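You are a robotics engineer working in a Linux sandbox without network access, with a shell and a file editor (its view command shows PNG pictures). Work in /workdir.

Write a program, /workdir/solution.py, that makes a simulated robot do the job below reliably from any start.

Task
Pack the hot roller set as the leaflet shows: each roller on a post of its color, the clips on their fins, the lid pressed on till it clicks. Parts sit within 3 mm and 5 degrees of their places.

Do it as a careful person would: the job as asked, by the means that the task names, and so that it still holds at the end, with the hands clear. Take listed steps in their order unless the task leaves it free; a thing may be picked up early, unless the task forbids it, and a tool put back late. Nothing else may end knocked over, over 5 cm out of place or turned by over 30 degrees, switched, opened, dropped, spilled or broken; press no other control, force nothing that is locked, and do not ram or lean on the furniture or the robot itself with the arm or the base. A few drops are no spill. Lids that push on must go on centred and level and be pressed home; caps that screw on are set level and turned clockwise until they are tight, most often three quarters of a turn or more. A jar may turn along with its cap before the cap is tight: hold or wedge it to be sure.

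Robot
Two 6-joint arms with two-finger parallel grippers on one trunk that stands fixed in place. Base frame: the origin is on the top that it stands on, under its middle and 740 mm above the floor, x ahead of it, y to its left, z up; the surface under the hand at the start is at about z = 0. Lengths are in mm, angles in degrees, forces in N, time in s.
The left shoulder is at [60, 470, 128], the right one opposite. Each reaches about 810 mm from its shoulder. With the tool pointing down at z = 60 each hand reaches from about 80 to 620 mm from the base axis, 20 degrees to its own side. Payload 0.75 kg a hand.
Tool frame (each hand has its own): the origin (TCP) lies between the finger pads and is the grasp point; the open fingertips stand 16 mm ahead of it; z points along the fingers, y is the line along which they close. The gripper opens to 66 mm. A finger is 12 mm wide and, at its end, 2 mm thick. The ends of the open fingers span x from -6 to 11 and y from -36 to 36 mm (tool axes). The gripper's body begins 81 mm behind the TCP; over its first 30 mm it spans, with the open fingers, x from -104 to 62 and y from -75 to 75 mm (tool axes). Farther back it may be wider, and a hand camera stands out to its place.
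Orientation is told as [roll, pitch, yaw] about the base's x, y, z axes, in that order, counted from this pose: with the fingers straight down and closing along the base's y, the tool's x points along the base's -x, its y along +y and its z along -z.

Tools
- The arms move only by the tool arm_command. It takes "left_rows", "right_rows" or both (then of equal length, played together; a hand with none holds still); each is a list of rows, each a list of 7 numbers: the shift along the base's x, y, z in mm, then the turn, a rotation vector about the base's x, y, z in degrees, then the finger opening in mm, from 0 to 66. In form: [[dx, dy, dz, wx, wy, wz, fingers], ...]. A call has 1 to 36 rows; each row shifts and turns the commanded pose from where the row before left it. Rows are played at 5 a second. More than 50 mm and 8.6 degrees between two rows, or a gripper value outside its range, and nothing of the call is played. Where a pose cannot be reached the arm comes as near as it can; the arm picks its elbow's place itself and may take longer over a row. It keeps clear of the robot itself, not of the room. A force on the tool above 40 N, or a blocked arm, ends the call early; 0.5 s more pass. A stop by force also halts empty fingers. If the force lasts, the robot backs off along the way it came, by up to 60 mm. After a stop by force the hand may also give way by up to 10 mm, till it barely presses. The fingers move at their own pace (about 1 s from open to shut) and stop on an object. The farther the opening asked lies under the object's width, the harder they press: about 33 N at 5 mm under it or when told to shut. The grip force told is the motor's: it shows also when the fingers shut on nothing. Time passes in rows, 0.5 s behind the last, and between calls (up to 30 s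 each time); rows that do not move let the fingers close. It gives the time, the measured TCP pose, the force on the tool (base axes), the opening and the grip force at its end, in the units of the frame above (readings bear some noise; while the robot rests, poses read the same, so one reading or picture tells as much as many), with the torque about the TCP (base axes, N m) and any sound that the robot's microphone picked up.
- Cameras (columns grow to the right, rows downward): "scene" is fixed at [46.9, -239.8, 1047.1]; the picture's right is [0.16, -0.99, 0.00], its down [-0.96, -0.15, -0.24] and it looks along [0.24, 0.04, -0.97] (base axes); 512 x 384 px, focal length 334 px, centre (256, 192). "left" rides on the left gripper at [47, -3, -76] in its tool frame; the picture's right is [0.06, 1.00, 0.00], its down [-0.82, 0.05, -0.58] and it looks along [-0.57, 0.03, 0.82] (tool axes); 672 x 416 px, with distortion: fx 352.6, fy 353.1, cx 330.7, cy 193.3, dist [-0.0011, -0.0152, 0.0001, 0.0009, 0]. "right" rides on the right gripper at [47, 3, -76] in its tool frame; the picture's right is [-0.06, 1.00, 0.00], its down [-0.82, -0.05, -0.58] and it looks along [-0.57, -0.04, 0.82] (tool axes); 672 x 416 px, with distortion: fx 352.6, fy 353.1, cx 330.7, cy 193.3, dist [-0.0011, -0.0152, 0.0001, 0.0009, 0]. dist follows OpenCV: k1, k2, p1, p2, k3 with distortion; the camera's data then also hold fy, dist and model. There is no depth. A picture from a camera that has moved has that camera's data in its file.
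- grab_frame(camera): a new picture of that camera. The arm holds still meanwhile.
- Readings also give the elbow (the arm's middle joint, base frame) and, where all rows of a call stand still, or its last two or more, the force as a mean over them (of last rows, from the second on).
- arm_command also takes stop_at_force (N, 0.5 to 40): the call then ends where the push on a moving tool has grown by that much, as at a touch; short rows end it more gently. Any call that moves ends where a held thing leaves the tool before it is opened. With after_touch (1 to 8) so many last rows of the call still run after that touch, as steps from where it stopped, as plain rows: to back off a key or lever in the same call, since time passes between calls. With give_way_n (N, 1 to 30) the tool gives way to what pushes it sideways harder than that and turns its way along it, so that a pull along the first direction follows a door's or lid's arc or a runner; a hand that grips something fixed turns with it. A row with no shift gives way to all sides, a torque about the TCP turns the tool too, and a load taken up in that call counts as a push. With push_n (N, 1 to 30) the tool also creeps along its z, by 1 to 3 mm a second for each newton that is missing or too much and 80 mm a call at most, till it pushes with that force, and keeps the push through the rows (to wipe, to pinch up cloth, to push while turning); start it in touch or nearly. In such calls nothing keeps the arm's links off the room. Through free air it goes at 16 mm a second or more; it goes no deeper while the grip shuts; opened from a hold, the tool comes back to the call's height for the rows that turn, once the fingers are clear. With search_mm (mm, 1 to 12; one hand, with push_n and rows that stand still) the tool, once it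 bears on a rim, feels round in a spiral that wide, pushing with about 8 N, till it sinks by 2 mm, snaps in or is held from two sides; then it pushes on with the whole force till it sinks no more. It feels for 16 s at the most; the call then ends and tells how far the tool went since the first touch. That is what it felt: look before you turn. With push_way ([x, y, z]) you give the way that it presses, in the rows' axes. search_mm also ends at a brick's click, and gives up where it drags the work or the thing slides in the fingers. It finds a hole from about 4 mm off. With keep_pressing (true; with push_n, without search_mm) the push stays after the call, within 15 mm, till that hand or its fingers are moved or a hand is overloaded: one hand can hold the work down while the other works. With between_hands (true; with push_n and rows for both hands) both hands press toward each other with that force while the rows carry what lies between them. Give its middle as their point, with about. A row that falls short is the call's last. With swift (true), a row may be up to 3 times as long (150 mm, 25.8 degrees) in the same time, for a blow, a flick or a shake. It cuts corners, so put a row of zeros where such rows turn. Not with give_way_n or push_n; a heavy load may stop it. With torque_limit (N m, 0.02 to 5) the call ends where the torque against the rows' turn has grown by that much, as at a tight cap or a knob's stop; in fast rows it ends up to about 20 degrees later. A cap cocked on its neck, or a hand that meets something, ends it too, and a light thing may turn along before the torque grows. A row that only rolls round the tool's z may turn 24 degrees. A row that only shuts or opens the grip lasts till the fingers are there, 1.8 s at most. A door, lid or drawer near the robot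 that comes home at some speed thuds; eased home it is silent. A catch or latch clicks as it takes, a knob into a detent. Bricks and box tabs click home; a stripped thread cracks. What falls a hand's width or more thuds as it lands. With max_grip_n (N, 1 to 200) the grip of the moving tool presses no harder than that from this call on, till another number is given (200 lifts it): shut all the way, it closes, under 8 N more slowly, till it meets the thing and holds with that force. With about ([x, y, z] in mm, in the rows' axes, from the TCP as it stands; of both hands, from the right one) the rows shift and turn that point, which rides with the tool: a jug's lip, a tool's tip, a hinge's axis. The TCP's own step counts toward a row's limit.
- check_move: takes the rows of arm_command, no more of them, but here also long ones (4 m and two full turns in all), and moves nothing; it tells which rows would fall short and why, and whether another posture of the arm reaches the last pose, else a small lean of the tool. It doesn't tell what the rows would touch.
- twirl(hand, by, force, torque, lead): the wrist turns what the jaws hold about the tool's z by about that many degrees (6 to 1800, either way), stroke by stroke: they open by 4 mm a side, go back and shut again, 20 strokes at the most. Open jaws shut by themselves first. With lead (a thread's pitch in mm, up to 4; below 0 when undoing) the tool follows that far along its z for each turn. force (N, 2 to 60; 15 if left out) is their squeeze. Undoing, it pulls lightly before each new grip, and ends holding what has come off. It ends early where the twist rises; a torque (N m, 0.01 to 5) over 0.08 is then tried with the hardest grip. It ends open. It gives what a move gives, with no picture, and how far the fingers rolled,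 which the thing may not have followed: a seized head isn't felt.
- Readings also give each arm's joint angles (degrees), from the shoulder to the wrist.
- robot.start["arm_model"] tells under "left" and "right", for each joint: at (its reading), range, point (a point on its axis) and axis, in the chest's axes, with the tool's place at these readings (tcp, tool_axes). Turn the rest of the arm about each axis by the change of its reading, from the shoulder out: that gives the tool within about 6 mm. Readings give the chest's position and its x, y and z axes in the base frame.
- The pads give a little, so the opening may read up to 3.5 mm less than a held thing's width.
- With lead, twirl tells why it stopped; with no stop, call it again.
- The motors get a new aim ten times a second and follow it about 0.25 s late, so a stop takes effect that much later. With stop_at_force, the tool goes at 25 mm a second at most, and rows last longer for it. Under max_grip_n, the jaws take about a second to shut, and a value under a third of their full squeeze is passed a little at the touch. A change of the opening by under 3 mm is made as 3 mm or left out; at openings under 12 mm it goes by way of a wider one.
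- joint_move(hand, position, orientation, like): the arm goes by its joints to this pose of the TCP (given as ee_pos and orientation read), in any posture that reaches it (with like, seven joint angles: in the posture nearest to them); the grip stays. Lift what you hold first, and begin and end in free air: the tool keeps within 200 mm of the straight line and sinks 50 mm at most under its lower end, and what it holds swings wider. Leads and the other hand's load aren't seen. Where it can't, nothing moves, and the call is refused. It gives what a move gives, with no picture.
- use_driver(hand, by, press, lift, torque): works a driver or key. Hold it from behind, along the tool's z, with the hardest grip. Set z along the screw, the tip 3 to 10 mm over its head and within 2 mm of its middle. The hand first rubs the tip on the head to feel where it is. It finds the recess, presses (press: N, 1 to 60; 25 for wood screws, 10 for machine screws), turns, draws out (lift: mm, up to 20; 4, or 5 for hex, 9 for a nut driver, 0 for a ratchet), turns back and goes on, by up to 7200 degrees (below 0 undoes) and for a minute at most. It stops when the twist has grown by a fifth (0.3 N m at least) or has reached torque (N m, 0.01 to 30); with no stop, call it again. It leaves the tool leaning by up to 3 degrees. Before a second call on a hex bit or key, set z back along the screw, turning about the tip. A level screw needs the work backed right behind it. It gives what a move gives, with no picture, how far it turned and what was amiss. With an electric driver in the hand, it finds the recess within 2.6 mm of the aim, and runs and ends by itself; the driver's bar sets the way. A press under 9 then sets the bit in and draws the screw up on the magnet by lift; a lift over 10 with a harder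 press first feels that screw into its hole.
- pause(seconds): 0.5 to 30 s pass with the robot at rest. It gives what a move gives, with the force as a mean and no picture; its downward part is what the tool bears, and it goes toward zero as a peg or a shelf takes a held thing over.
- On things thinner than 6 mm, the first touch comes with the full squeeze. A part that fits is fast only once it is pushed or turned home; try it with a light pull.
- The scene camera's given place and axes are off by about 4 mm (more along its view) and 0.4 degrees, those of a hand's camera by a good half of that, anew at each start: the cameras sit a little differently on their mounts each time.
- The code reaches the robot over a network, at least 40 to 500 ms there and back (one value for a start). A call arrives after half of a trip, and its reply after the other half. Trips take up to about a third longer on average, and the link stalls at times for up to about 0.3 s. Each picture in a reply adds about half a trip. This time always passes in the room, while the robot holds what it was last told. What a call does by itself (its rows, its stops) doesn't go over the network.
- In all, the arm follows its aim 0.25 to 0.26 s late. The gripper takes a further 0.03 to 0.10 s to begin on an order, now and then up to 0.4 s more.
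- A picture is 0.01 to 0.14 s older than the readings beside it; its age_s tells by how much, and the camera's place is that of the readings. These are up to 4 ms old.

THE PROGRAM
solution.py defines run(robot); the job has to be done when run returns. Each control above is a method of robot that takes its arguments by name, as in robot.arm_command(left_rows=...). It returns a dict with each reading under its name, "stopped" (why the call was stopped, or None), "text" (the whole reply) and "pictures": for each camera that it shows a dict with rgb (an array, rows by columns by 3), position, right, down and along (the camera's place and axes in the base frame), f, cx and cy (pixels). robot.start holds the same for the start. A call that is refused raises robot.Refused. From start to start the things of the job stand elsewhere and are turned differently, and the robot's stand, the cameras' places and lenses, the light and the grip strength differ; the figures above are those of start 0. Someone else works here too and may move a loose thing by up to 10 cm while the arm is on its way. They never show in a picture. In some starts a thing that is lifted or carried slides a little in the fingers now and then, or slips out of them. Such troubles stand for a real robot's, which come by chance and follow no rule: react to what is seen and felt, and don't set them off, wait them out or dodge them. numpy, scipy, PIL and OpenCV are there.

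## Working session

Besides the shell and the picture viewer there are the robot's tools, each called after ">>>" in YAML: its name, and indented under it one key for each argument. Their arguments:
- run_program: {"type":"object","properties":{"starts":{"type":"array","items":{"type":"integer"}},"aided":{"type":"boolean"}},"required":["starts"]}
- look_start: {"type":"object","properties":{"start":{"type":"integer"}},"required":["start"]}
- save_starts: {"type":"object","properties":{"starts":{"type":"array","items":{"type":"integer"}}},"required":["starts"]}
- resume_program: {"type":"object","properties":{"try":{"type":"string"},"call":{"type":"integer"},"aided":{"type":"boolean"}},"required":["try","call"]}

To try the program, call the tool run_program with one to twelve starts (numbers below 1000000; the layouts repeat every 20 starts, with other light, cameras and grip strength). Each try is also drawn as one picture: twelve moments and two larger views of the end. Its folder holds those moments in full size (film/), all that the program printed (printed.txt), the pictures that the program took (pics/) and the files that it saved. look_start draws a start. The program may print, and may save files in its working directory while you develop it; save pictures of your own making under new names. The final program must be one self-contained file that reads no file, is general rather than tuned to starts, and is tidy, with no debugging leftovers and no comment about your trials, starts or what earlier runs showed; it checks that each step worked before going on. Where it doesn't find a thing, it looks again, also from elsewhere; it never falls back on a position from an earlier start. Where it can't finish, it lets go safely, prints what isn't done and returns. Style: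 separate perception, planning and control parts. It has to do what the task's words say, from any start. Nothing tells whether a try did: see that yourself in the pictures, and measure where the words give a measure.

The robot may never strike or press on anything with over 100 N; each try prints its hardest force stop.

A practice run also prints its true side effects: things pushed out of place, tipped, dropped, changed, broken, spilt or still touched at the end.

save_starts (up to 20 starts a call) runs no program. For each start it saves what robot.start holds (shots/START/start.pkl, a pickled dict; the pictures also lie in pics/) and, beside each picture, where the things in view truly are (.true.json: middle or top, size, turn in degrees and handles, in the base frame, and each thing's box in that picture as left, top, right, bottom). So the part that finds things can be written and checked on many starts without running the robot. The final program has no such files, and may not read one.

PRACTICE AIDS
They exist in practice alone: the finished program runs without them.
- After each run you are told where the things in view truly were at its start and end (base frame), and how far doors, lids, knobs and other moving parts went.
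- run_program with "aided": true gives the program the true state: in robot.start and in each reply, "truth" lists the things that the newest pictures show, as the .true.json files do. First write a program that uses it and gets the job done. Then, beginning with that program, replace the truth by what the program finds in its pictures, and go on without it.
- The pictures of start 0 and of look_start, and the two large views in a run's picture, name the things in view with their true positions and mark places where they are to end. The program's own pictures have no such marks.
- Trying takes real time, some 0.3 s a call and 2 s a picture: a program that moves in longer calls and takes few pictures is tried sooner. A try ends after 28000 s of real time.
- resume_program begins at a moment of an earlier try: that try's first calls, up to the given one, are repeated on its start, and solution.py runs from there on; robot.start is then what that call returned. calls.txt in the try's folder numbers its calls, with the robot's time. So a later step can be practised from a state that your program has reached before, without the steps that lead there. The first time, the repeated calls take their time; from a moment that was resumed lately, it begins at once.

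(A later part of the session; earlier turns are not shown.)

```bash
cd /workdir && cat src/30_perception.py
```

```text
# ==================================================================================================
# Perception
# ==================================================================================================

PALETTE = {"teal": (40, 135, 120), "purple": (105, 62, 140), "pink": (205, 95, 125),
           "orange": (160, 80, 25), "white": (215, 205, 195), "dark": (55, 52, 50),
           "steel": (160, 150, 140), "lilac": (135, 112, 108), "clear": (160, 135, 115), "ground": (185, 160, 125)}
LOOKS = list(PALETTE)
HUES = {"teal": (165, 26, 0.14), "purple": (54, 26, 0.17), "pink": (-5, 21, 0.27), "orange": (-60, 16, 0.58)}
WOOD_REDNESS = 0.32                   # wood has nearly the hue of the clips, but is no redder than this


def contrast(inside, outside):
    """The mix of red, green and blue that falls from one look to the other, and little at a shadow."""
    first, second = np.array(PALETTE[inside], float), np.array(PALETTE[outside], float)
    pair = {inside, outside}
    if inside == outside or pair in ({"steel", "white"}, {"steel", "ground"}):
        return np.zeros(3)
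    if inside == "clear":
        return unit([0.25, 0.75, -0.8])
    if "dark" in pair or pair == {"lilac", "white"}:
        return unit(first - second)
    if inside in HUES and outside not in HUES:
        return unit(first - unit(second) * (first @ unit(second)))
    if outside in HUES and inside not in HUES:
        return unit(unit(first) * (second @ unit(first)) - second)
    return unit(unit(first) - unit(second))


CONTRASTS = np.array([[contrast(inside, outside) for outside in LOOKS] for inside in LOOKS])


class View:
    """A picture, the pose of its camera, and which of its pixels the robot hides."""

    def __init__(self, picture, balance=(1, 1, 1)):
        self.rgb = cv2.GaussianBlur(picture["rgb"] * np.array(balance, np.float32), (0, 0), 0.8)
        self.size = np.array(self.rgb.shape[1::-1])
        self.matrix = np.array([[picture["f"], 0, picture["cx"]],
                                [0, picture.get("fy", picture["f"]), picture["cy"]], [0, 0, 1]])
        self.distortion = np.array(picture.get("dist", np.zeros(5)), float)
        axes = np.column_stack([picture["right"], picture["down"], picture["along"]])
        self.camera = pose(Rotation.from_matrix(axes).as_matrix(), picture["position"])
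        self.hidden = np.zeros(self.rgb.shape[:2], bool)
        self.colours = self.sort_colours()

    def sort_colours(self):
        logs = np.log(self.rgb / np.array(PALETTE["white"], np.float32) + 0.03)
        red, blue = logs[..., 0] - logs[..., 1], logs[..., 2] - (logs[..., 0] + logs[..., 1]) / 2
        hue, strength = np.degrees(np.arctan2(blue, red)), np.hypot(red, blue)
        lit = self.rgb.max(2) > 22
        colours = {name: lit & (abs(wrap(hue - middle)) < spread) & (strength > least)
                   for name, (middle, spread, least) in HUES.items()}
        colours["orange"] &= red > WOOD_REDNESS
        return colours

    def unmasked(self):
        view = copy(self)
        view.hidden = np.zeros_like(self.hidden)
        return view

    @property
    def place(self):
        return self.camera[:3, 3]

    def ahead(self, points):
        return (points - self.place) @ self.camera[:3, 2]

    def project(self, points):
        seen = (np.asarray(points, float) - self.place) @ self.camera[:3, :3]
        depth = np.maximum(seen[..., 2], 1.0)
        x, y = np.clip(seen[..., 0] / depth, -20, 20), np.clip(seen[..., 1] / depth, -20, 20)
        k1, k2, p1, p2, k3 = self.distortion
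        square = np.minimum(x * x + y * y, 2.0)
        gain = 1 + square * (k1 + square * (k2 + square * k3))
        bent = np.stack([x * gain + 2 * p1 * x * y + p2 * (square + 2 * x * x),
                         y * gain + 2 * p2 * x * y + p1 * (square + 2 * y * y)], -1)
        return bent * np.diag(self.matrix)[:2] + self.matrix[:2, 2]

    def rays(self, pixels):
        flat = cv2.undistortPoints(np.array(pixels, float).reshape(-1, 1, 2), self.matrix, self.distortion)
        rays = np.column_stack([flat.reshape(-1, 2), np.ones(len(flat))]) @ self.camera[:3, :3].T
        return rays / np.linalg.norm(rays, axis=1, keepdims=True)

    def at_height(self, pixels, height):
        rays = self.rays(pixels)
        return self.place + rays * ((height - self.place[2]) / np.minimum(rays[:, 2], -1e-3))[:, None]

    def shows(self, pixels, border=4):
        """Which of these pixels lie in the picture and are not hidden by the robot."""
        inside = ((pixels > border) & (pixels < self.size - 1 - border)).all(-1)
        columns, rows = np.moveaxis(np.clip(pixels, 0, self.size - 1).astype(int), -1, 0)
        return inside & ~self.hidden[rows, columns]

    def sample(self, image, pixels):
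        pixels = pixels.astype(np.float32)
        return cv2.remap(image.astype(np.float32, copy=False), pixels[..., 0], pixels[..., 1], cv2.INTER_LINEAR)


def trace(view, pixels, things):
    """The solid that each pixel shows (None for the ground), and how far away it is."""
    rays = view.rays(pixels)
    nearest, met = np.full(len(rays), np.inf), np.full(len(rays), None)
    for thing in things:
        origin, local = apply(inverse(thing.pose), view.place), rays @ thing.pose[:3, :3]
        for solid in thing.shape.solids:
            depth = solid.depths(origin, local)
            nearer = depth < nearest
            nearest[nearer], met[nearer] = depth[nearer], solid
    return met, nearest


def outline(view, thing, spacing=3.0):
    """Points along the outlines of the thing's solids, their outward normals, and their solids."""
    points, normals, solids = [np.zeros((0, 3))], [np.zeros((0, 2))], []
    for solid in thing.shape.solids:
        corners = apply(thing.pose, solid.points)
        if view.ahead(corners).max() < 15:
            continue
        pixels = view.project(corners)
        first = cv2.convexHull(pixels.astype(np.float32), returnPoints=False).ravel()
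        second = np.roll(first, -1)
        sides = pixels[second] - pixels[first]
        lengths = np.linalg.norm(sides, axis=1) + 1e-9
        ends = np.r_[0, np.cumsum(lengths)]
        along = np.arange(spacing / 2, ends[-1], max(spacing, ends[-1] / 600))
        side = np.searchsorted(ends, along) - 1
        share = ((along - ends[side]) / lengths[side])[:, None]
        depths = view.ahead(corners)[:, None]
        near, far = (1 - share) / depths[first[side]], share / depths[second[side]]
        valid = (np.minimum(depths[first[side]], depths[second[side]]) > 15).ravel()
        points.append(((near * corners[first[side]] + far * corners[second[side]]) / (near + far))[valid])
        normals.append((sides[side, ::-1] * [1, -1] / lengths[side, None])[valid])
        solids += [solid] * int(valid.sum())
    return np.vstack(points), np.vstack(normals), np.array(solids, object)


def find_edges(view, things, others, reach):
    """Seek the things' outlines in the picture, up to reach pixels from where they should be.

    Gives the outline points that ought to show, their normals, and how far out each edge was
    found (nan where there is none).
    """
    points, normals, solids = (np.concatenate(part) for part in zip(*(outline(view, t) for t in things)))
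    pixels = view.project(points)
    keep = view.shows(pixels)
    points, normals, solids, pixels = points[keep], normals[keep], solids[keep], pixels[keep]
    if not keep.any():
        return points, normals, np.zeros(0)
    inner, inner_depth = trace(view, pixels - 0.7 * normals, things + others)
    outer, outer_depth = trace(view, pixels + 1.5 * normals, things + others)
    depth = np.linalg.norm(points - view.place, axis=1)
    mix = CONTRASTS[[LOOKS.index(solid.look) for solid in solids],
                    [LOOKS.index(solid.look if solid else "ground") for solid in outer]]
    keep = (inner == solids) & (inner_depth > depth - 40) & (outer_depth > depth - 6) & mix.any(1)
    points, normals, pixels, mix = points[keep], normals[keep], pixels[keep], mix[keep]
    if not keep.any():
        return points, normals, np.zeros(0)
    steps = np.arange(-reach - 1, reach + 1.01, 0.5)
    profile = np.einsum("nsc,nc->ns", view.sample(view.rgb, pixels[:, None] + steps[:, None] * normals[:, None]), mix)
    fall, steps = profile[:, :-2] - profile[:, 2:], steps[1:-1]
    best = (fall * np.exp(-0.5 * (steps / reach) ** 2))[:, 1:-1].argmax(1) + 1
    before, peak, after = (fall[np.arange(len(best)), best + k] for k in (-1, 0, 1))
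    offsets = steps[best] + np.clip(0.25 * (before - after) / np.minimum(before - 2 * peak + after, -1e-6), -0.5, 0.5)
    found = (peak > 0.5 + 0.01 * abs(profile).max(1)) & (best > 1) & (best < len(steps) - 2)
    return points, normals, np.where(found, offsets, np.nan)


@dataclass
class Fit:
    motion: np.ndarray          # takes the things from where they were thought to be to where they are
    edges: int                  # how many outline points lie on an edge
    expected: int               # how many ought to
    information: np.ndarray     # of a small turn about the first thing's middle, and a shift

    @property
    def share(self):
        return self.edges / max(self.expected, 1)


def fit_outlines(views, things, others, spread, axes=np.eye(3), reaches=(8, 6, 4, 3, 2, 2)):
    """Move the things, as one body, till their outlines lie on the pictures' edges.

    spread tells how far they may be turned about and shifted along the axes.
    """
    pivot, step = things[0].middle, np.zeros(6)
    both = np.kron(np.eye(2), axes)
    prior = both @ np.diag(1 / np.array(spread, float) ** 2) @ both.T
    for reach in reaches:
        moved = [Thing(thing.shape, nudged(thing.pose, step, pivot)) for thing in things]
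        slopes, offsets = [], []
        for view in views:
            points, normals, found = find_edges(view, moved, others, reach)
            pixels, centre = view.project(points), moved[0].middle
            slopes.append(np.column_stack(
                [((view.project(apply(nudged(np.eye(4), small, centre), points)) - pixels) * normals).sum(1) / 0.01
                 for small in 0.01 * np.eye(6)]))
            offsets.append(found)
        slopes, offsets = np.vstack(slopes), np.concatenate(offsets)
        expected, slopes, offsets = len(offsets), slopes[~np.isnan(offsets)], offsets[~np.isnan(offsets)]
        change, scale = np.zeros(6), max(reach / 4, 0.6)
        for width in (2 * scale, scale, scale):
            weights = 0.5 / (1 + ((offsets - slopes @ change) / width) ** 2) / max(scale, 1)
            information = slopes.T @ (slopes * weights[:, None])
            change = np.linalg.solve(information + prior, slopes.T @ (weights * offsets) - prior @ step)
        step = step + change
    edges = int((abs(offsets - slopes @ change) < 1.2).sum())
    return Fit(nudged(np.eye(4), step, pivot), edges, expected, information)


def search_case(view):
    """The case's pose by its pattern of coloured discs, and how much of the pattern was seen."""
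    cell, half = 2.5, 44
    xs, ys = np.arange(40, 640, cell), np.arange(-450, 450, cell)
    deck = BOARD_TOP + DECK_HEIGHT
    pixels = view.project(np.stack([*np.meshgrid(xs, ys, indexing="ij"), np.full((len(xs), len(ys)), deck)], -1))
    maps = np.dstack([view.sample(view.colours[colour] & ~view.hidden, pixels) for colour in POST_ROWS])
    best = (0.0, None)
    for yaw in range(0, 360, 4):
        pattern = np.zeros((2 * half + 1, 2 * half + 1, 3), np.float32)
        cv2.circle(pattern, (half, half), half, (-0.5, -0.5, -0.5), -1)
        for k, (colour, x) in enumerate(POST_ROWS.items()):
            radius = (ROLLER_RADIUS[colour] + 1.7) / cell
            for y in POST_COLUMNS:
                row, column, _ = about_z(yaw) @ [x, y - POST_COLUMNS[1], 0] / cell + half
                cv2.circle(pattern, (round(column), round(row)), round(radius),
                           tuple(np.where(np.arange(3) == k, (16 / cell / radius) ** 2, -0.5)), -1)
        _, score, _, (column, row) = cv2.minMaxLoc(cv2.matchTemplate(maps, pattern, cv2.TM_CCORR))
        if score > best[0]:
            middle = pose(about_z(yaw), [xs[row + half], ys[column + half], deck])
            best = (score, middle @ pose(place=[0, -POST_COLUMNS[1], 0]))
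    return best[1], best[0] / (9 * np.pi * (16 / cell) ** 2)


def white_balance(view, case):
    """The gains that give the case's deck its proper white."""
    deck = ~grown(~paint(view, [case], "white") | view.hidden, 4)
    gains = np.array(PALETTE["white"]) / np.median(view.rgb[deck], axis=0)
    return gains / gains.mean()


def search_lid(view, in_bounds):
    """The poses that the lid may have, by dark bars like its handle; the likeliest first."""
    cell, half = 2.5, 24
    xs, ys = np.arange(20, 660, cell), np.arange(-500, 720, cell)
    level = BOARD_TOP + LID_HEIGHT - 8
    pixels = view.project(np.stack([*np.meshgrid(xs, ys, indexing="ij"), np.full((len(xs), len(ys)), level)], -1))
    shown = view.shows(pixels)
    light = np.log(view.sample(view.rgb.mean(2), pixels) + 10)
    dark = np.where(shown, np.clip(np.median(light[shown]) - light, 0, 0.8), 0.3).astype(np.float32)
    scores, yaws = [], np.arange(0, 180, 6)
    for yaw in yaws:
        bar, rim = (cv2.fillConvexPoly(np.zeros((2 * half + 1, 2 * half + 1), np.float32), np.round(
            (rectangle(*size) @ about_z(yaw)[:2, :2].T / cell + half)[:, ::-1]).astype(np.int32), 1)
            for size in ((14, 68), (50, 108)))
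        scores.append(cv2.matchTemplate(dark, bar / bar.sum() - (rim - bar) / (rim - bar).sum(), cv2.TM_CCORR))
    best, which, poses = np.max(scores, 0), np.argmax(scores, 0), []
    for _ in range(4):
        _, score, _, (column, row) = cv2.minMaxLoc(best)
        place = np.array([xs[row + half], ys[column + half], BOARD_TOP])
        if score > 0.2 and in_bounds(place):
            poses.append(pose(about_z(yaws[which[row, column]]), place))
        cv2.circle(best, (column, row), half, 0, -1)
    return poses


def align_colours(view, things, reach=45):
    """The small turn of the things about the camera that lays their colours best on the picture's."""
    score = np.zeros((2 * reach + 1, 2 * reach + 1), np.float32)
    for colour in HUES:
        painted = paint(view, things, colour)
        if painted.any():
            seen = np.where(view.hidden, 0.3, view.colours[colour]).astype(np.float32)
            score += cv2.matchTemplate(np.pad(seen, reach, constant_values=0.3), painted.astype(np.float32),
                                       cv2.TM_CCORR)
    shift = np.array(cv2.minMaxLoc(cv2.GaussianBlur(score, (0, 0), 2))[3]) - reach
    pixel = np.clip(view.project(things[0].middle), 0, view.size)
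    rotation = turn_onto(*view.rays([pixel, pixel + shift]))
    return pose(rotation, view.place - rotation @ view.place)


def paint(view, things, look=None):
    """The pixels that show the things, or only those of their solids that have this look."""
    canvas = np.zeros(view.hidden.shape, np.uint8)
    for thing in sorted(things, key=lambda thing: (thing.shape is not CASE, -length(thing.middle - view.place))):
        level = apply(inverse(thing.pose), view.place)[2]
        for solid in sorted(thing.shape.solids, key=lambda solid: -abs(solid.points[:, 2] - level).min()):
            corners = apply(thing.pose, solid.points)
            if view.ahead(corners).max() > 15:
                hull = cv2.convexHull(np.round(view.project(corners) * 8).astype(np.int32))
                cv2.fillConvexPoly(canvas, hull, int(look in (None, solid.look)), shift=3)
    return canvas > 0


def grown(mask, by):
    return cv2.dilate(mask.astype(np.uint8), np.ones((2 * by + 1, 2 * by + 1), np.uint8)) > 0


def evidence(view, colour, known):
    """For each pixel: 1 where it has the colour, -1 where it has none, 0 where it cannot tell."""
    coloured = np.any(list(view.colours.values()), axis=0)
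    votes = np.where(view.colours[colour], 1, np.where(coloured, -0.3, -1)).astype(np.float32)
    in_front = [thing for thing in known if thing.shape is not CASE]
    votes[view.hidden | grown(paint(view, known, colour), 4) | paint(view, in_front, "white")] = 0
    return votes


def support(views, votes, thing):
    """The votes for the thing, the pixels that could vote, and about how many it covers in all."""
    total = np.zeros(3)
    for view, own in zip(views, votes):
        painted, corners = paint(view, [thing], thing.shape.colour), thing.corners
        if painted.any():
            pixels = view.project(corners).astype(np.float32)
            inside = max(paint(view, [thing]).sum(), 1) / cv2.contourArea(cv2.convexHull(pixels))
            total += own[painted].sum(), np.count_nonzero(own[painted]), painted.sum() / min(inside / 0.8, 1)
    return total


def lay_on_blob(view, votes, thing, reach):
    """The thing moved along the ground, by up to reach pixels, to where it gets most votes."""
    painted = paint(view, [thing], thing.shape.colour).astype(np.uint8)
    left, top, width, height = cv2.boundingRect(painted)
    if not width:
        return thing
    around = np.pad(votes, reach)[top:top + height + 2 * reach, left:left + width + 2 * reach]
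    score = cv2.matchTemplate(around, painted[top:top + height, left:left + width].astype(np.float32), cv2.TM_CCORR)
    shift = np.array(cv2.minMaxLoc(cv2.GaussianBlur(score, (0, 0), 1))[3]) - reach
    place = view.at_height([view.project(thing.middle) + shift], thing.middle[2])[0]
    return Thing(thing.shape, shifted(thing.pose, place - thing.middle))


def explain_blob(views, votes, k, pixel, shape, ground):
    """The way of lying that fits best with a blob of the k-th view, and how well it fits (up to 1)."""
    best, view = (-np.inf, 0.0, None), views[k]
    for rest, period in shape.rests:
        for yaw in range(0, period, 15):
            thing, floor = resting(shape, about_z(yaw) @ rest, np.zeros(3)), BOARD_TOP
            for _ in range(2):
                floor = ground(view.at_height([pixel], floor + thing.middle[2])[0])
            place = view.at_height([pixel], floor + thing.middle[2])[0]
            thing = Thing(shape, shifted(thing.pose, place - thing.middle))
            reach = int(0.7 * shape.radius * view.matrix[0, 0] / length(place - view.place))
            thing = lay_on_blob(view, votes[k], lay_on_blob(view, votes[k], thing, reach), reach // 3)
            score, voters, _ = support(views, votes, thing)
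            score -= 0.1 * voters * (thing.tilt > 45)
            if score > best[0]:
                best = (score, score / max(voters, 1), thing)
        if best[1] > 0.78:
            break
    return best[2], best[1]


def settle(views, thing, others):
    """Fit a loose thing's pose to its outlines. Tells whether the views show them."""
    tilt = 8 if thing.shape is CLIP else 5 if 45 < thing.tilt < 135 else 0.3
    fit = fit_outlines(views, [thing], others, (tilt, tilt, 10, 5, 5, 1.5))
    thing.pose = fit.motion @ thing.pose
    return fit.share > 0.55 and fit.edges > 15


def wrong_way_round(views, roller, others):
    """Whether the views show the hole where the roller has its cap, or the cap's disc where it has its foot."""
    colour, votes = roller.shape.colour, 0.0
    for view, (z, way) in product(views, ((0, -1), (ROLLER_HEIGHT, 1))):
        sight = view.place - apply(roller.pose, [0, 0, z])
        facing = way * roller.pose[:3, 2] @ unit(sight)
        rings = view.project(apply(roller.pose, [prism(circle(share * ROLLER_RADIUS[colour]), z)
                                                 for share in np.linspace(0.1, 0.8, 8)]))
        if facing > 0.25 and view.shows(rings).all() and trace(view, rings[-1], others)[1].min() > length(sight) - 20:
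            light = view.sample(view.rgb, rings).max(2)
            disc = view.sample(view.colours[colour], rings) * (light > 0.38 * np.median(light[-1]))
            votes += way * facing * (disc.mean() - 0.3)
    return votes < 0


def find_parts(views, shape, known, ground, in_bounds):
    """The parts of this shape that the views show besides the known things, each with its fit."""
    found, spent = [], [np.zeros_like(view.hidden) for view in views]
    for _ in range(8):
        others = known + [thing for thing, _ in found]
        votes = [evidence(view, shape.colour, others) for view in views]
        blobs = []
        for k, view in enumerate(views):
            free = cv2.morphologyEx(((votes[k] > 0) & ~spent[k]).astype(np.uint8), cv2.MORPH_OPEN, np.ones((3, 3)))
            count, labels, stats, centres = cv2.connectedComponentsWithStats(free)
            for label in range(1, count):
                place = view.at_height([centres[label]], 35)[0]
                area = stats[label, 4] * (length(place - view.place) / view.matrix[0, 0]) ** 2
                if 70 < area < 9000 and stats[label, 4] > 25 and in_bounds(place):
                    blobs.append((stats[label, 4], k, centres[label], labels, label))
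        if not blobs:
            break
        _, k, pixel, labels, label = max(blobs, key=lambda blob: blob[0])
        thing, quality = explain_blob(views, votes, k, pixel, shape, ground)
        _, voters, whole = support(views, votes, thing)
        if quality > 0.4 and voters > 0.35 * whole and settle(views, thing, others):
            found.append((thing, quality))
        else:
            spent[k] |= labels == label
    return found


def slid(held, fingers, angle, ahead=0.0, along=0.0):
    """The held thing turned and shifted between the pads."""
    axes, pivot = fingers.pose[:3, :3], apply(fingers.pose, PAD)
    return Thing(held.shape, nudged(held.pose, np.r_[axes @ [0, angle, 0], axes @ [ahead, 0, along]], pivot))


def slide_to_colour(view, held, fingers, known):
    """The turn and shift between the pads with which the held thing best covers its colour."""
    votes = evidence(view, held.shape.colour, known)

    @lru_cache(maxsize=None)
    def score(slide):
        return votes[paint(view, [slid(held, fingers, *slide)], held.shape.colour)].sum() - 2 * length(slide) ** 2

    best = (0, 0, 0)
    for step in (6, 6, 6, 6, 3, 3, 3, 1.5, 1.5, 1.5):
        best = max(product(*((x, x - step, x + step) for x in best)), key=score)
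    return best


def fit_held(view, held, fingers, known):
    """The pose of the held thing as the hand's camera shows it, and the share of its outline that was found."""
    view, axes = view.unmasked(), fingers.pose[:3, :3]

    def fitted(start, others, spread=(0.5, 3, 1, 3, 1, 3)):
        fit = fit_outlines([view], [start], others + [fingers], spread, axes, (10, 8, 6, 4, 3, 2))
        return Thing(start.shape, fit.motion @ start.pose), fit

    if held.shape is LID:
        slides = product(range(-20, 21, 4), (-6, 0, 6), (-3, 0, 3, 6))
        tries = (fitted(slid(Thing(HELD_LID, held.pose), fingers, *slide), []) for slide in slides)
        thing, fit = fitted(max(tries, key=lambda each: each[1].edges)[0], [])
    else:
        stayed = fitted(held, known, (0.3, 0.2, 0.5, 1, 1, 1))
        moved = fitted(slid(held, fingers, *slide_to_colour(view, held, fingers, known)), known)
        rise = np.clip((moved[0].middle - stayed[0].middle)[2], 0, 5)       # things seldom slide upward
        thing, fit = moved if moved[1].edges > (1.12 + 0.1 * rise) * stayed[1].edges else stayed
    return thing.pose, fit.share


class Calibration:
    """Turns an arm's readings into its true pose: joint offsets, sag, and how the camera sits."""

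    SPREAD = np.array([2.0] * 6 + [0.5] * 2 + [0.25] * 3 + [1.7] * 3)

    def __init__(self, kinematics):
        self.kinematics, self.values = kinematics, np.zeros(len(self.SPREAD))

    def offsets(self, joints, values):
        upper, fore = np.sin(np.radians([joints[1], joints[1] + joints[2]]))
        return values[:6] + [0, values[6] * (upper + 0.45 * fore), values[7] * fore, 0, 0, 0]

    def true_pose(self, read):
        joints = self.kinematics.joints(read)
        return self.kinematics.forward(joints + self.offsets(joints, self.values))

    def read_pose(self, true):
        joints = self.kinematics.joints(true)
        return self.kinematics.forward(joints - self.offsets(joints - self.values[:6], self.values))

    def camera(self, joints, mount, values=None):
        values = self.values if values is None else values
        tool = self.kinematics.forward(joints + self.offsets(joints, values))
        return tool @ mount @ pose(turn(values[8:11]), values[11:])


@dataclass
class Sighting:
    """The case as one hand's camera saw it."""
    calibration: Calibration
    joints: np.ndarray
    mount: np.ndarray
    case: np.ndarray            # in the camera's frame
    weight: np.ndarray          # turns an error of that pose into standard deviations


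def sighting(calibration, joints, mount, view, case, fit):
    both = np.kron(np.eye(2), view.camera[:3, :3])
    covariance = np.linalg.inv(both.T @ fit.information @ both + 1e-4 * np.eye(6))
    covariance += np.diag([0.1, 0.1, 0.07, 0.25, 0.25, 0.4]) ** 2
    return Sighting(calibration, joints, mount, inverse(view.camera) @ case,
                    np.linalg.cholesky(np.linalg.inv(covariance)).T)


def calibrate(sightings, case):
    """Set the arms' calibrations so that all sightings agree. Gives the case's pose and each misfit."""
    arms = list({id(seen.calibration): seen.calibration for seen in sightings}.values())
    count = len(Calibration.SPREAD)

    def placed(x):
        return pose(about_z(x[0]), x[1:4])

    def errors(x):
        rows = []
        for seen in sightings:
            values = x[4 + count * arms.index(seen.calibration):][:count]
            local = inverse(seen.calibration.camera(seen.joints, seen.mount, values)) @ placed(x)
            shift = apply(local, CASE.middle) - apply(seen.case, CASE.middle)
            rows.append(seen.weight @ np.r_[turn_of(local[:3, :3] @ seen.case[:3, :3].T), shift])
        return np.array(rows)

    def residuals(x):
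        misfit = errors(x)
        misfit = misfit / (1 + (misfit ** 2).mean(1, keepdims=True) / 9) ** 0.25
        return np.r_[misfit.ravel(), x[4:] / np.tile(Calibration.SPREAD, len(arms)),
                     (x[3] - BOARD_TOP - DECK_HEIGHT) / 0.5]

    guess = np.concatenate([[heading(case[:3, 0])], case[:3, 3]] + [arm.values for arm in arms])
    x = least_squares(residuals, guess, max_nfev=30).x
    for k, arm in enumerate(arms):
        arm.values = x[4 + count * k:][:count]
    return placed(x), np.sqrt((errors(x) ** 2).mean(1))
```

```bash
cd /workdir && cat src/35_scene.py src/40_planning.py
```

```text
class Scene:
    """What is known of the things on the bench."""

    def __init__(self, shoulders, case):
        self.case, self.bench = Thing(CASE, case), Thing(BENCH, pose(place=[*case[:2, 3], 0]))
        self.bases = [Thing(ARM_BASE, pose(place=[*shoulder[:2], 0])) for shoulder in shoulders]
        self.loose, self.filled = [], []

    def seated(self, slot):
        return Thing(slot.shape, self.case.pose @ pose(place=slot.place))

    def packed(self, but=None):
        """The case and what is in it."""
        return [self.case] + [self.seated(slot) for slot in self.filled if slot is not but]

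    def things(self, but=None):
        return [thing for thing in self.packed() + self.loose + self.bases if thing is not but]

    def loose_of(self, shape):
        return [thing for thing in self.loose if thing.shape is shape]

    def over_case(self, place):
        return CASE.solids[1].distances(apply(inverse(self.case.pose), [place]) * [1, 1, 0] - UP)[0] < 0

    def ground(self, place):
        """The height of what lies under this place."""
        if self.over_case(place):
            return self.case.pose[2, 3]
        return BOARD_TOP * (abs(place - self.bench.pose[:3, 3])[:2] < np.array(BOARD_SIZE) / 2).all()

    def in_bounds(self, place):
        x, y, _ = place - self.bench.pose[:3, 3]
        return -380 < x < (185 if abs(y) < 280 else 240) and abs(y) < 560

    def spots(self, xs, ys):
        places = [self.bench.pose[:3, 3] + [x, y, 0] for x in xs for y in ys]
        return [place + self.ground(place) * UP for place in places]

    def shared_spots(self):
        """Places in front of the case that both hands reach."""
        return self.spots((-130, -195), np.arange(-100, 101, 25) - self.bench.pose[1, 3])

    def spare_spots(self):
        return self.spots((-110, -50, 10, 70), range(-330, -150, 40))

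    def lid_spots(self):
        return self.spots((-50, 0, 40), (265, 285, -285))

    def update(self, views):
        """Note the loose parts that the views show, and forget those that are gone."""
        for shape in PARTS:
            old = self.loose_of(shape)
            rest = [thing for thing in self.loose if thing.shape is not shape]
            found = find_parts(views, shape, self.packed() + rest, self.ground, self.in_bounds)
            new = [thing for thing, _ in sorted(found, key=lambda each: -each[1])]
            votes = [evidence(view, shape.colour, self.packed() + rest + new) for view in views]
            for thing in old:
                score, voters, whole = support(views, votes, thing)
                replaced = any(length(thing.middle - other.middle) < 25 for other in new)
                if not replaced and not (voters > 0.4 * whole and score < -0.4 * voters):
                    new.append(thing)
            self.loose = rest + new

    def update_lid(self, views):
        """Note where the lid stands, or forget it if the views do not show it."""
        old = self.loose_of(LID)
        self.loose = [thing for thing in self.loose if thing.shape is not LID]
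        for guess in [lid.pose for lid in old] + search_lid(views[0], self.in_bounds):
            fit = fit_outlines(views, [Thing(LID, guess)], self.packed(), (0.3, 0.3, 6, 10, 10, 0.5),
                               reaches=(14, 10, 8, 6, 4, 3, 2))
            if fit.share > 0.6 and fit.edges > 130:
                self.loose.append(Thing(LID, fit.motion @ guess))
                break

    def refine(self, thing, views):
        """Put a loose thing's pose right by these views. If they do not bear it out, forget it and say so."""
        others = self.things(but=thing)
        if not settle(views, thing, others):
            self.loose.remove(thing)
            return False
        if thing.shape in ROLLERS.values() and wrong_way_round(views, thing, others):
            thing.pose = thing.pose @ pose(about_x(180), ROLLER_HEIGHT * UP)
        return True

    def confirm(self, thing, view):
        """Whether a close view has the loose thing still in its place; its pose is put right by it."""
        fit = fit_outlines([view], [thing], self.things(but=thing), (0.3, 0.3, 2, 1.5, 1.5, 0.7),
                           reaches=(12, 8, 6, 4, 3, 2))
        thing.pose = fit.motion @ thing.pose
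        return fit.share > 0.45 or fit.expected < 25

    def fit_case(self, view, guess, spread):
        moved = [Thing(thing.shape, guess @ inverse(self.case.pose) @ thing.pose) for thing in self.packed(but=LID_SLOT)]
        return fit_outlines([view], moved, [], spread, reaches=(12, 8, 6, 4, 3, 2, 2))

    def locate_case(self, view):
        """Whether the view shows the case; the scene follows a case that has been moved."""
        def guesses():
            yield self.case.pose
            yield align_colours(view, self.packed(but=LID_SLOT)) @ self.case.pose
            yield search_case(view)[0]

        for guess in guesses():
            if guess is not None:
                guess = levelled(guess, BOARD_TOP + DECK_HEIGHT)
                fit = self.fit_case(view, guess, (0.1, 0.1, 1.5, 4, 4, 0.7))
                if fit.share > 0.55 and fit.edges > 130:
                    self.case.pose = fit.motion @ guess
                    return True
        return False

    def confirm_case(self, view):
        """Whether a close view has the case still in its place; its pose is put right by it."""
        fit = self.fit_case(view, self.case.pose, (0.05, 0.05, 0.3, 2, 2, 0.7))
        if fit.share > 0.45 and fit.edges > 40:
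            self.case.pose = fit.motion @ self.case.pose
        return fit.share > 0.45 or fit.expected < 90

    def sits_right(self, slot, view):
        """Whether the view shows the slot's thing home in its place."""
        seat = self.seated(slot)
        fit = fit_outlines([view], [seat], self.packed(but=slot), (0.5, 0.5, 1, 0.7, 0.7, 2), reaches=(5, 4, 3, 2, 2))
        shift = apply(fit.motion, seat.middle) - seat.middle
        return fit.share > 0.65 and fit.edges > 15 and length(shift * [1, 1, 1.5]) < 2.5


# ==================================================================================================
# Planning
# ==================================================================================================

TRAVEL_HEIGHT = 138.0                 # of the lowest point of a hand and its load; clear of all that stands
PLACING_LEAN = 36.0                   # the most that a hand leans while it puts a thing in its place
DETOUR_COST = 6.0                     # of setting a thing down on its way, in the units of an arm's strain


class Obstacles:
    """What a hand has to keep clear of."""

    def __init__(self, things, bench):
        self.cloud, self.bench = np.vstack([apply(thing.pose, thing.shape.skin) for thing in things]), bench
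        self.rooms = {}

    def room(self, tool, opening):
        """How near the hand comes to the things, and how near to the bench."""
        key = (round(opening), *(tool[:3].round(2).ravel() + 0.0))
        if key not in self.rooms:
            hand = hand_shape(round(opening))
            cloud = apply(inverse(tool), self.cloud)
            cloud = cloud[((hand.points.min(0) - 20 < cloud) & (cloud < hand.points.max(0) + 20)).all(1)]
            corners = apply(inverse(self.bench.pose) @ tool, hand.points)
            self.rooms[key] = (min(solid.distances(cloud).min(initial=20) for solid in hand.solids),
                               min(corners[:, 2].min(), *(solid.distances(corners).min() for solid in BENCH.solids)))
        return self.rooms[key]

    def tightness(self, tool, width):
        """The cost of having the hand there, shut on a thing so wide."""
        beside, under = self.room(tool, width)
        return (max(14 - beside, 0) / 5) ** 2 + (max(6 - under, 0) / 3) ** 2 if beside > 3.5 and under > 1.5 else np.inf

    def opening(self, tool, width):
        """How far the fingers may open there."""
        return width + 2 * float(np.clip(self.room(tool, width)[0] / 2, 2.5, 10))


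@dataclass
class Transfer:
    """One pick and place."""
    cost: float
    arm: object
    thing: Thing
    grip: np.ndarray                  # the tool's pose in the thing's frame
    width: float
    goal: np.ndarray
    slot: Slot = None                 # None where the thing is only set down on its way


def leans(tools):
    return np.degrees(np.arccos(np.clip(-tools[..., 2, 2], -1, 1)))


def effort(arm, tools, lowest):
    """The cost of these tool poses, and of lifting from them a thing whose lowest point is so high."""
    above = tools.copy()
    above[..., 2, 3] += TRAVEL_HEIGHT - lowest
    return np.maximum(arm.kinematics.strain(tools), arm.kinematics.strain(above)) + (leans(tools) / 30) ** 2


def grips_on(thing):
    """The tool poses, in the thing's frame, that take it with the jaws about level, and their holds."""
    grips, holds = [], []
    up = thing.pose[2, :3]
    for hold in thing.shape.holds:
        if abs(up @ hold.across) < (0.2 if thing.shape in ROLLERS.values() else 0.5):
            down = unit(hold.across * (up @ hold.across) - up)
            for lean in range(-45, 61, 5):
                axes = np.column_stack([np.cross(hold.across, down), hold.across, down]) @ about_y(-lean)
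                for short in (0, 4, 7):
                    grips.append(pose(axes, hold.point - axes @ (PAD + short * UP)))
                    holds.append(Hold(hold.point, hold.across, hold.width, hold.cost + short / 3))
    return np.array(grips), holds


def plan_transfer(thing, goals, arms, obstacles, most_lean=90.0):
    """The easiest way for one hand to take the thing to one of the goals, or None."""
    grips, holds = grips_on(thing)
    if not holds or not goals:
        return None
    picks, places = thing.pose @ grips, np.array(goals)[:, None] @ grips
    costs = np.array([0.5 * effort(arm, picks, thing.lowest) + [hold.cost for hold in holds]
                      + effort(arm, places, Thing(thing.shape, goals[0]).lowest) for arm in arms])
    costs[:, leans(places) > most_lean] = np.inf
    best, enough = None, len(obstacles.rooms) + 120
    for index in np.argsort(costs, axis=None):
        a, g, k = np.unravel_index(index, costs.shape)
        cost, limit, width = costs[a, g, k], best.cost if best else np.inf, holds[k].width
        if cost >= limit or (best and len(obstacles.rooms) > enough):
            break
        cost += obstacles.tightness(picks[k], width)
        if cost < limit:
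            cost += obstacles.tightness(places[g, k], width)
        if cost < limit:
            best = Transfer(cost, arms[a], thing, grips[k], width, goals[g])
    return best


def plan_placing(arm, goals, obstacles):
    """Which of the goals the held thing is easiest put at, as it sits in the hand; None if none will do."""
    def cost(goal):
        tool = arm.putting(goal)
        strain = effort(arm, tool, Thing(arm.load.shape, goal).lowest)
        if strain == np.inf:
            return strain
        return strain + obstacles.tightness(tool, arm.load_width) + length(turn_of(tool @ inverse(arm.tool))) / 30
    best = min(goals, key=cost, default=None)
    return best if goals and cost(best) < np.inf else None


def slot_goals(case, slot):
    """The poses in which a thing fills the slot."""
    step = 15 if slot.shape in ROLLERS.values() else 180
    return [case.pose @ pose(about_z(yaw), slot.place) for yaw in range(0, 360, step)]


def room_at(spot, shape, others):
    """The gap that a thing of this shape leaves around itself there, however it is turned."""
    return min(np.linalg.norm((apply(other.pose, other.shape.skin) - spot)[:, :2], axis=1).min()
               for other in others) - shape.radius


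def free_spots(thing, spots, others, count):
    """The spots nearest to the thing that have most room around them."""
    def crowding(spot):
        room = room_at(spot, thing.shape, others)
        return np.inf if room < 8 else max(55 - room, 0) + 0.05 * length(spot - thing.middle)
    ranked = sorted((crowding(spot), k) for k, spot in enumerate(spots))
    return [spots[k] for cost, k in ranked[:count] if cost < np.inf]


def resting_goals(shape, spots, rests):
    return [resting(shape, about_z(yaw) @ rest, spot).pose for spot in spots for rest in rests for yaw in range(0, 360, 30)]


def plan_step(thing, slot, scene, arms):
    """The next transfer that brings the thing nearer to its slot, or None.

    If no hand can well take it straight there, it is stood upright where both hands reach it; if
    that cannot be done either, it is first laid where and how it can be stood up.
    """
    others = scene.things(but=thing)
    obstacles = Obstacles(others, scene.bench)
    upright, *lying = [rest for rest, _ in thing.shape.rests[:-1]] or [np.eye(3)]

    def detour(start, goals, penalty):
        transfer = plan_transfer(start, goals, arms, obstacles)
        if transfer:
            transfer.cost += penalty
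        return transfer

    direct = plan_transfer(thing, slot_goals(scene.case, slot), arms, obstacles, PLACING_LEAN)
    if direct:
        direct.slot = slot
    shared = scene.shared_spots()
    waiting = thing.tilt < 30 and min(length((spot - thing.middle)[:2]) for spot in shared) < 25
    if (direct and direct.cost < DETOUR_COST) or waiting or thing.shape is LID:
        return direct
    shared, spare = free_spots(thing, shared, others, 3), free_spots(thing, scene.spare_spots(), others, 5)
    if thing.tilt < 30:
        return cheapest(direct, detour(thing, resting_goals(thing.shape, shared, [upright]), DETOUR_COST))
    standing = resting_goals(thing.shape, shared + spare, [upright])
    stand_up = detour(thing, standing, DETOUR_COST)
    if stand_up:
        return stand_up
    handy = [goal for goal in resting_goals(thing.shape, spare[:1], lying) if detour(Thing(thing.shape, goal), standing, 0)]
    return detour(thing, handy, 3 * DETOUR_COST)


def cheapest(*transfers):
    return min(filter(None, transfers), key=lambda transfer: transfer.cost, default=None)


def lowest_point(tool, load=None):
    lowest = apply(tool, hand_shape(FULL_OPENING).points)[:, 2].min()
    return min(lowest, Thing(load.shape, tool @ load.pose).lowest) if load else lowest


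def lifted(tool, load=None, height=TRAVEL_HEIGHT):
    return raised(tool, max(height - lowest_point(tool, load), 0))


def centred(held, grip):
    """The pose that a thing takes in the tool's frame once the jaws have squared and centred it."""
    point = apply(grip, PAD)
    squared = pose(turn_onto(held[:3, :3] @ grip[:3, 1], [0, 1, 0]) @ held[:3, :3])
    return shifted(squared, apply(held, point) * [1, 0, 1] - apply(squared, point))


def plan_view(arm, point, distance, obstacles, swing=0, lean=10):
    """A tool pose whose camera looks at the point from about so far, or None.

    swing is the wished angle between the line of sight and the line from the shoulder.
    """
    radial = heading(point - arm.kinematics.shoulder)
    choices = [(s, l) for s in range(-90, 91, 15) for l in range(-30, 56, 5)]
    axes = [tool_axes(radial + s, l) for s, l in choices]
    tools = np.array([lifted(pose(each, point - each @ (CAMERA + distance * SIGHT))) for each in axes])
    costs = 0.5 * arm.kinematics.strain(tools) + [((s - swing) / 20) ** 2 + ((l - lean) / 10) ** 2 for s, l in choices]
    for k in np.argsort(costs):
        if costs[k] < np.inf and min(obstacles.room(tools[k], FULL_OPENING)) > 15:
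            return tools[k]
    return None


def plan_angle(arm, thing):
    """The swing and lean of a first look at the thing; a lying roller is looked at along its axis, to see an end."""
    if thing.shape in ROLLERS.values() and 45 < thing.tilt < 135:
        return wrap(2 * (heading(thing.pose[:3, 2]) - heading(thing.middle - arm.kinematics.shoulder))) / 2, 25
    return 0, 5


def plan_close_view(axes, point, obstacles):
    """The nearest pose with these axes from which the hand's camera sees the point, well clear of everything."""
    for distance in range(170, 320, 10):
        tool = pose(axes, point - axes @ (CAMERA + distance * CLOSE_SIGHT))
        if min(obstacles.room(raised(tool, -15), FULL_OPENING)) > 12:
            break
    return tool


def plan_hover(arm, goal, point):
    """A tool pose on the load's way to its goal, high up, from where the camera sees the point past the load."""
    hover = raised(lifted(arm.putting(goal), arm.load), 10)
    sight, camera = hover[:3, :3] @ CLOSE_SIGHT, apply(hover, CAMERA)
    aim = camera + sight * (point[2] - camera[2]) / min(sight[2], -0.6)
    return arm.kinematics.drawn_in(shifted(hover, (point - aim) * [1, 1, 0]))


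def plan_path(kinematics, start, goal, load):
    """Poses that lead up from the start, across at a safe height, and down to the goal."""
    first, last = (kinematics.drawn_in(lifted(end, load)) for end in (start, goal))
    ends = kinematics.joints(np.array([first, last]))
    hump = min(length(last[:3, 3] - first[:3, 3]) / 12, 25)
    across = [lifted(kinematics.forward(ends[0] + share * (ends[1] - ends[0])), load,
                     TRAVEL_HEIGHT + hump * np.sin(np.pi * share)) for share in np.linspace(0, 1, 21)[1:-1]]
    return [first, *map(kinematics.drawn_in, across), last, goal]


def pace(path, shift, spin):
    """Poses along the path, at most so many mm and degrees apart, starting and ending gently."""
    legs = [max(length(b[:3, 3] - a[:3, 3]) / shift, length(turn_of(b[:3, :3] @ a[:3, :3].T)) / spin, 1e-6)
            for a, b in zip(path, path[1:])]
    ends, count = np.r_[0, np.cumsum(legs)], 1
    while True:
        steps = np.minimum(1, 0.4 * np.minimum(np.arange(count) + 1, 0.8 * (count - np.arange(count))))
        if steps.sum() >= ends[-1]:
            break
        count += 1
    marks = np.interp(np.cumsum(steps) * ends[-1] / steps.sum(), ends, np.arange(len(path)))
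    return [between(path[k], path[k + 1], mark - k) for mark in marks for k in [min(int(mark), len(path) - 2)]]
```

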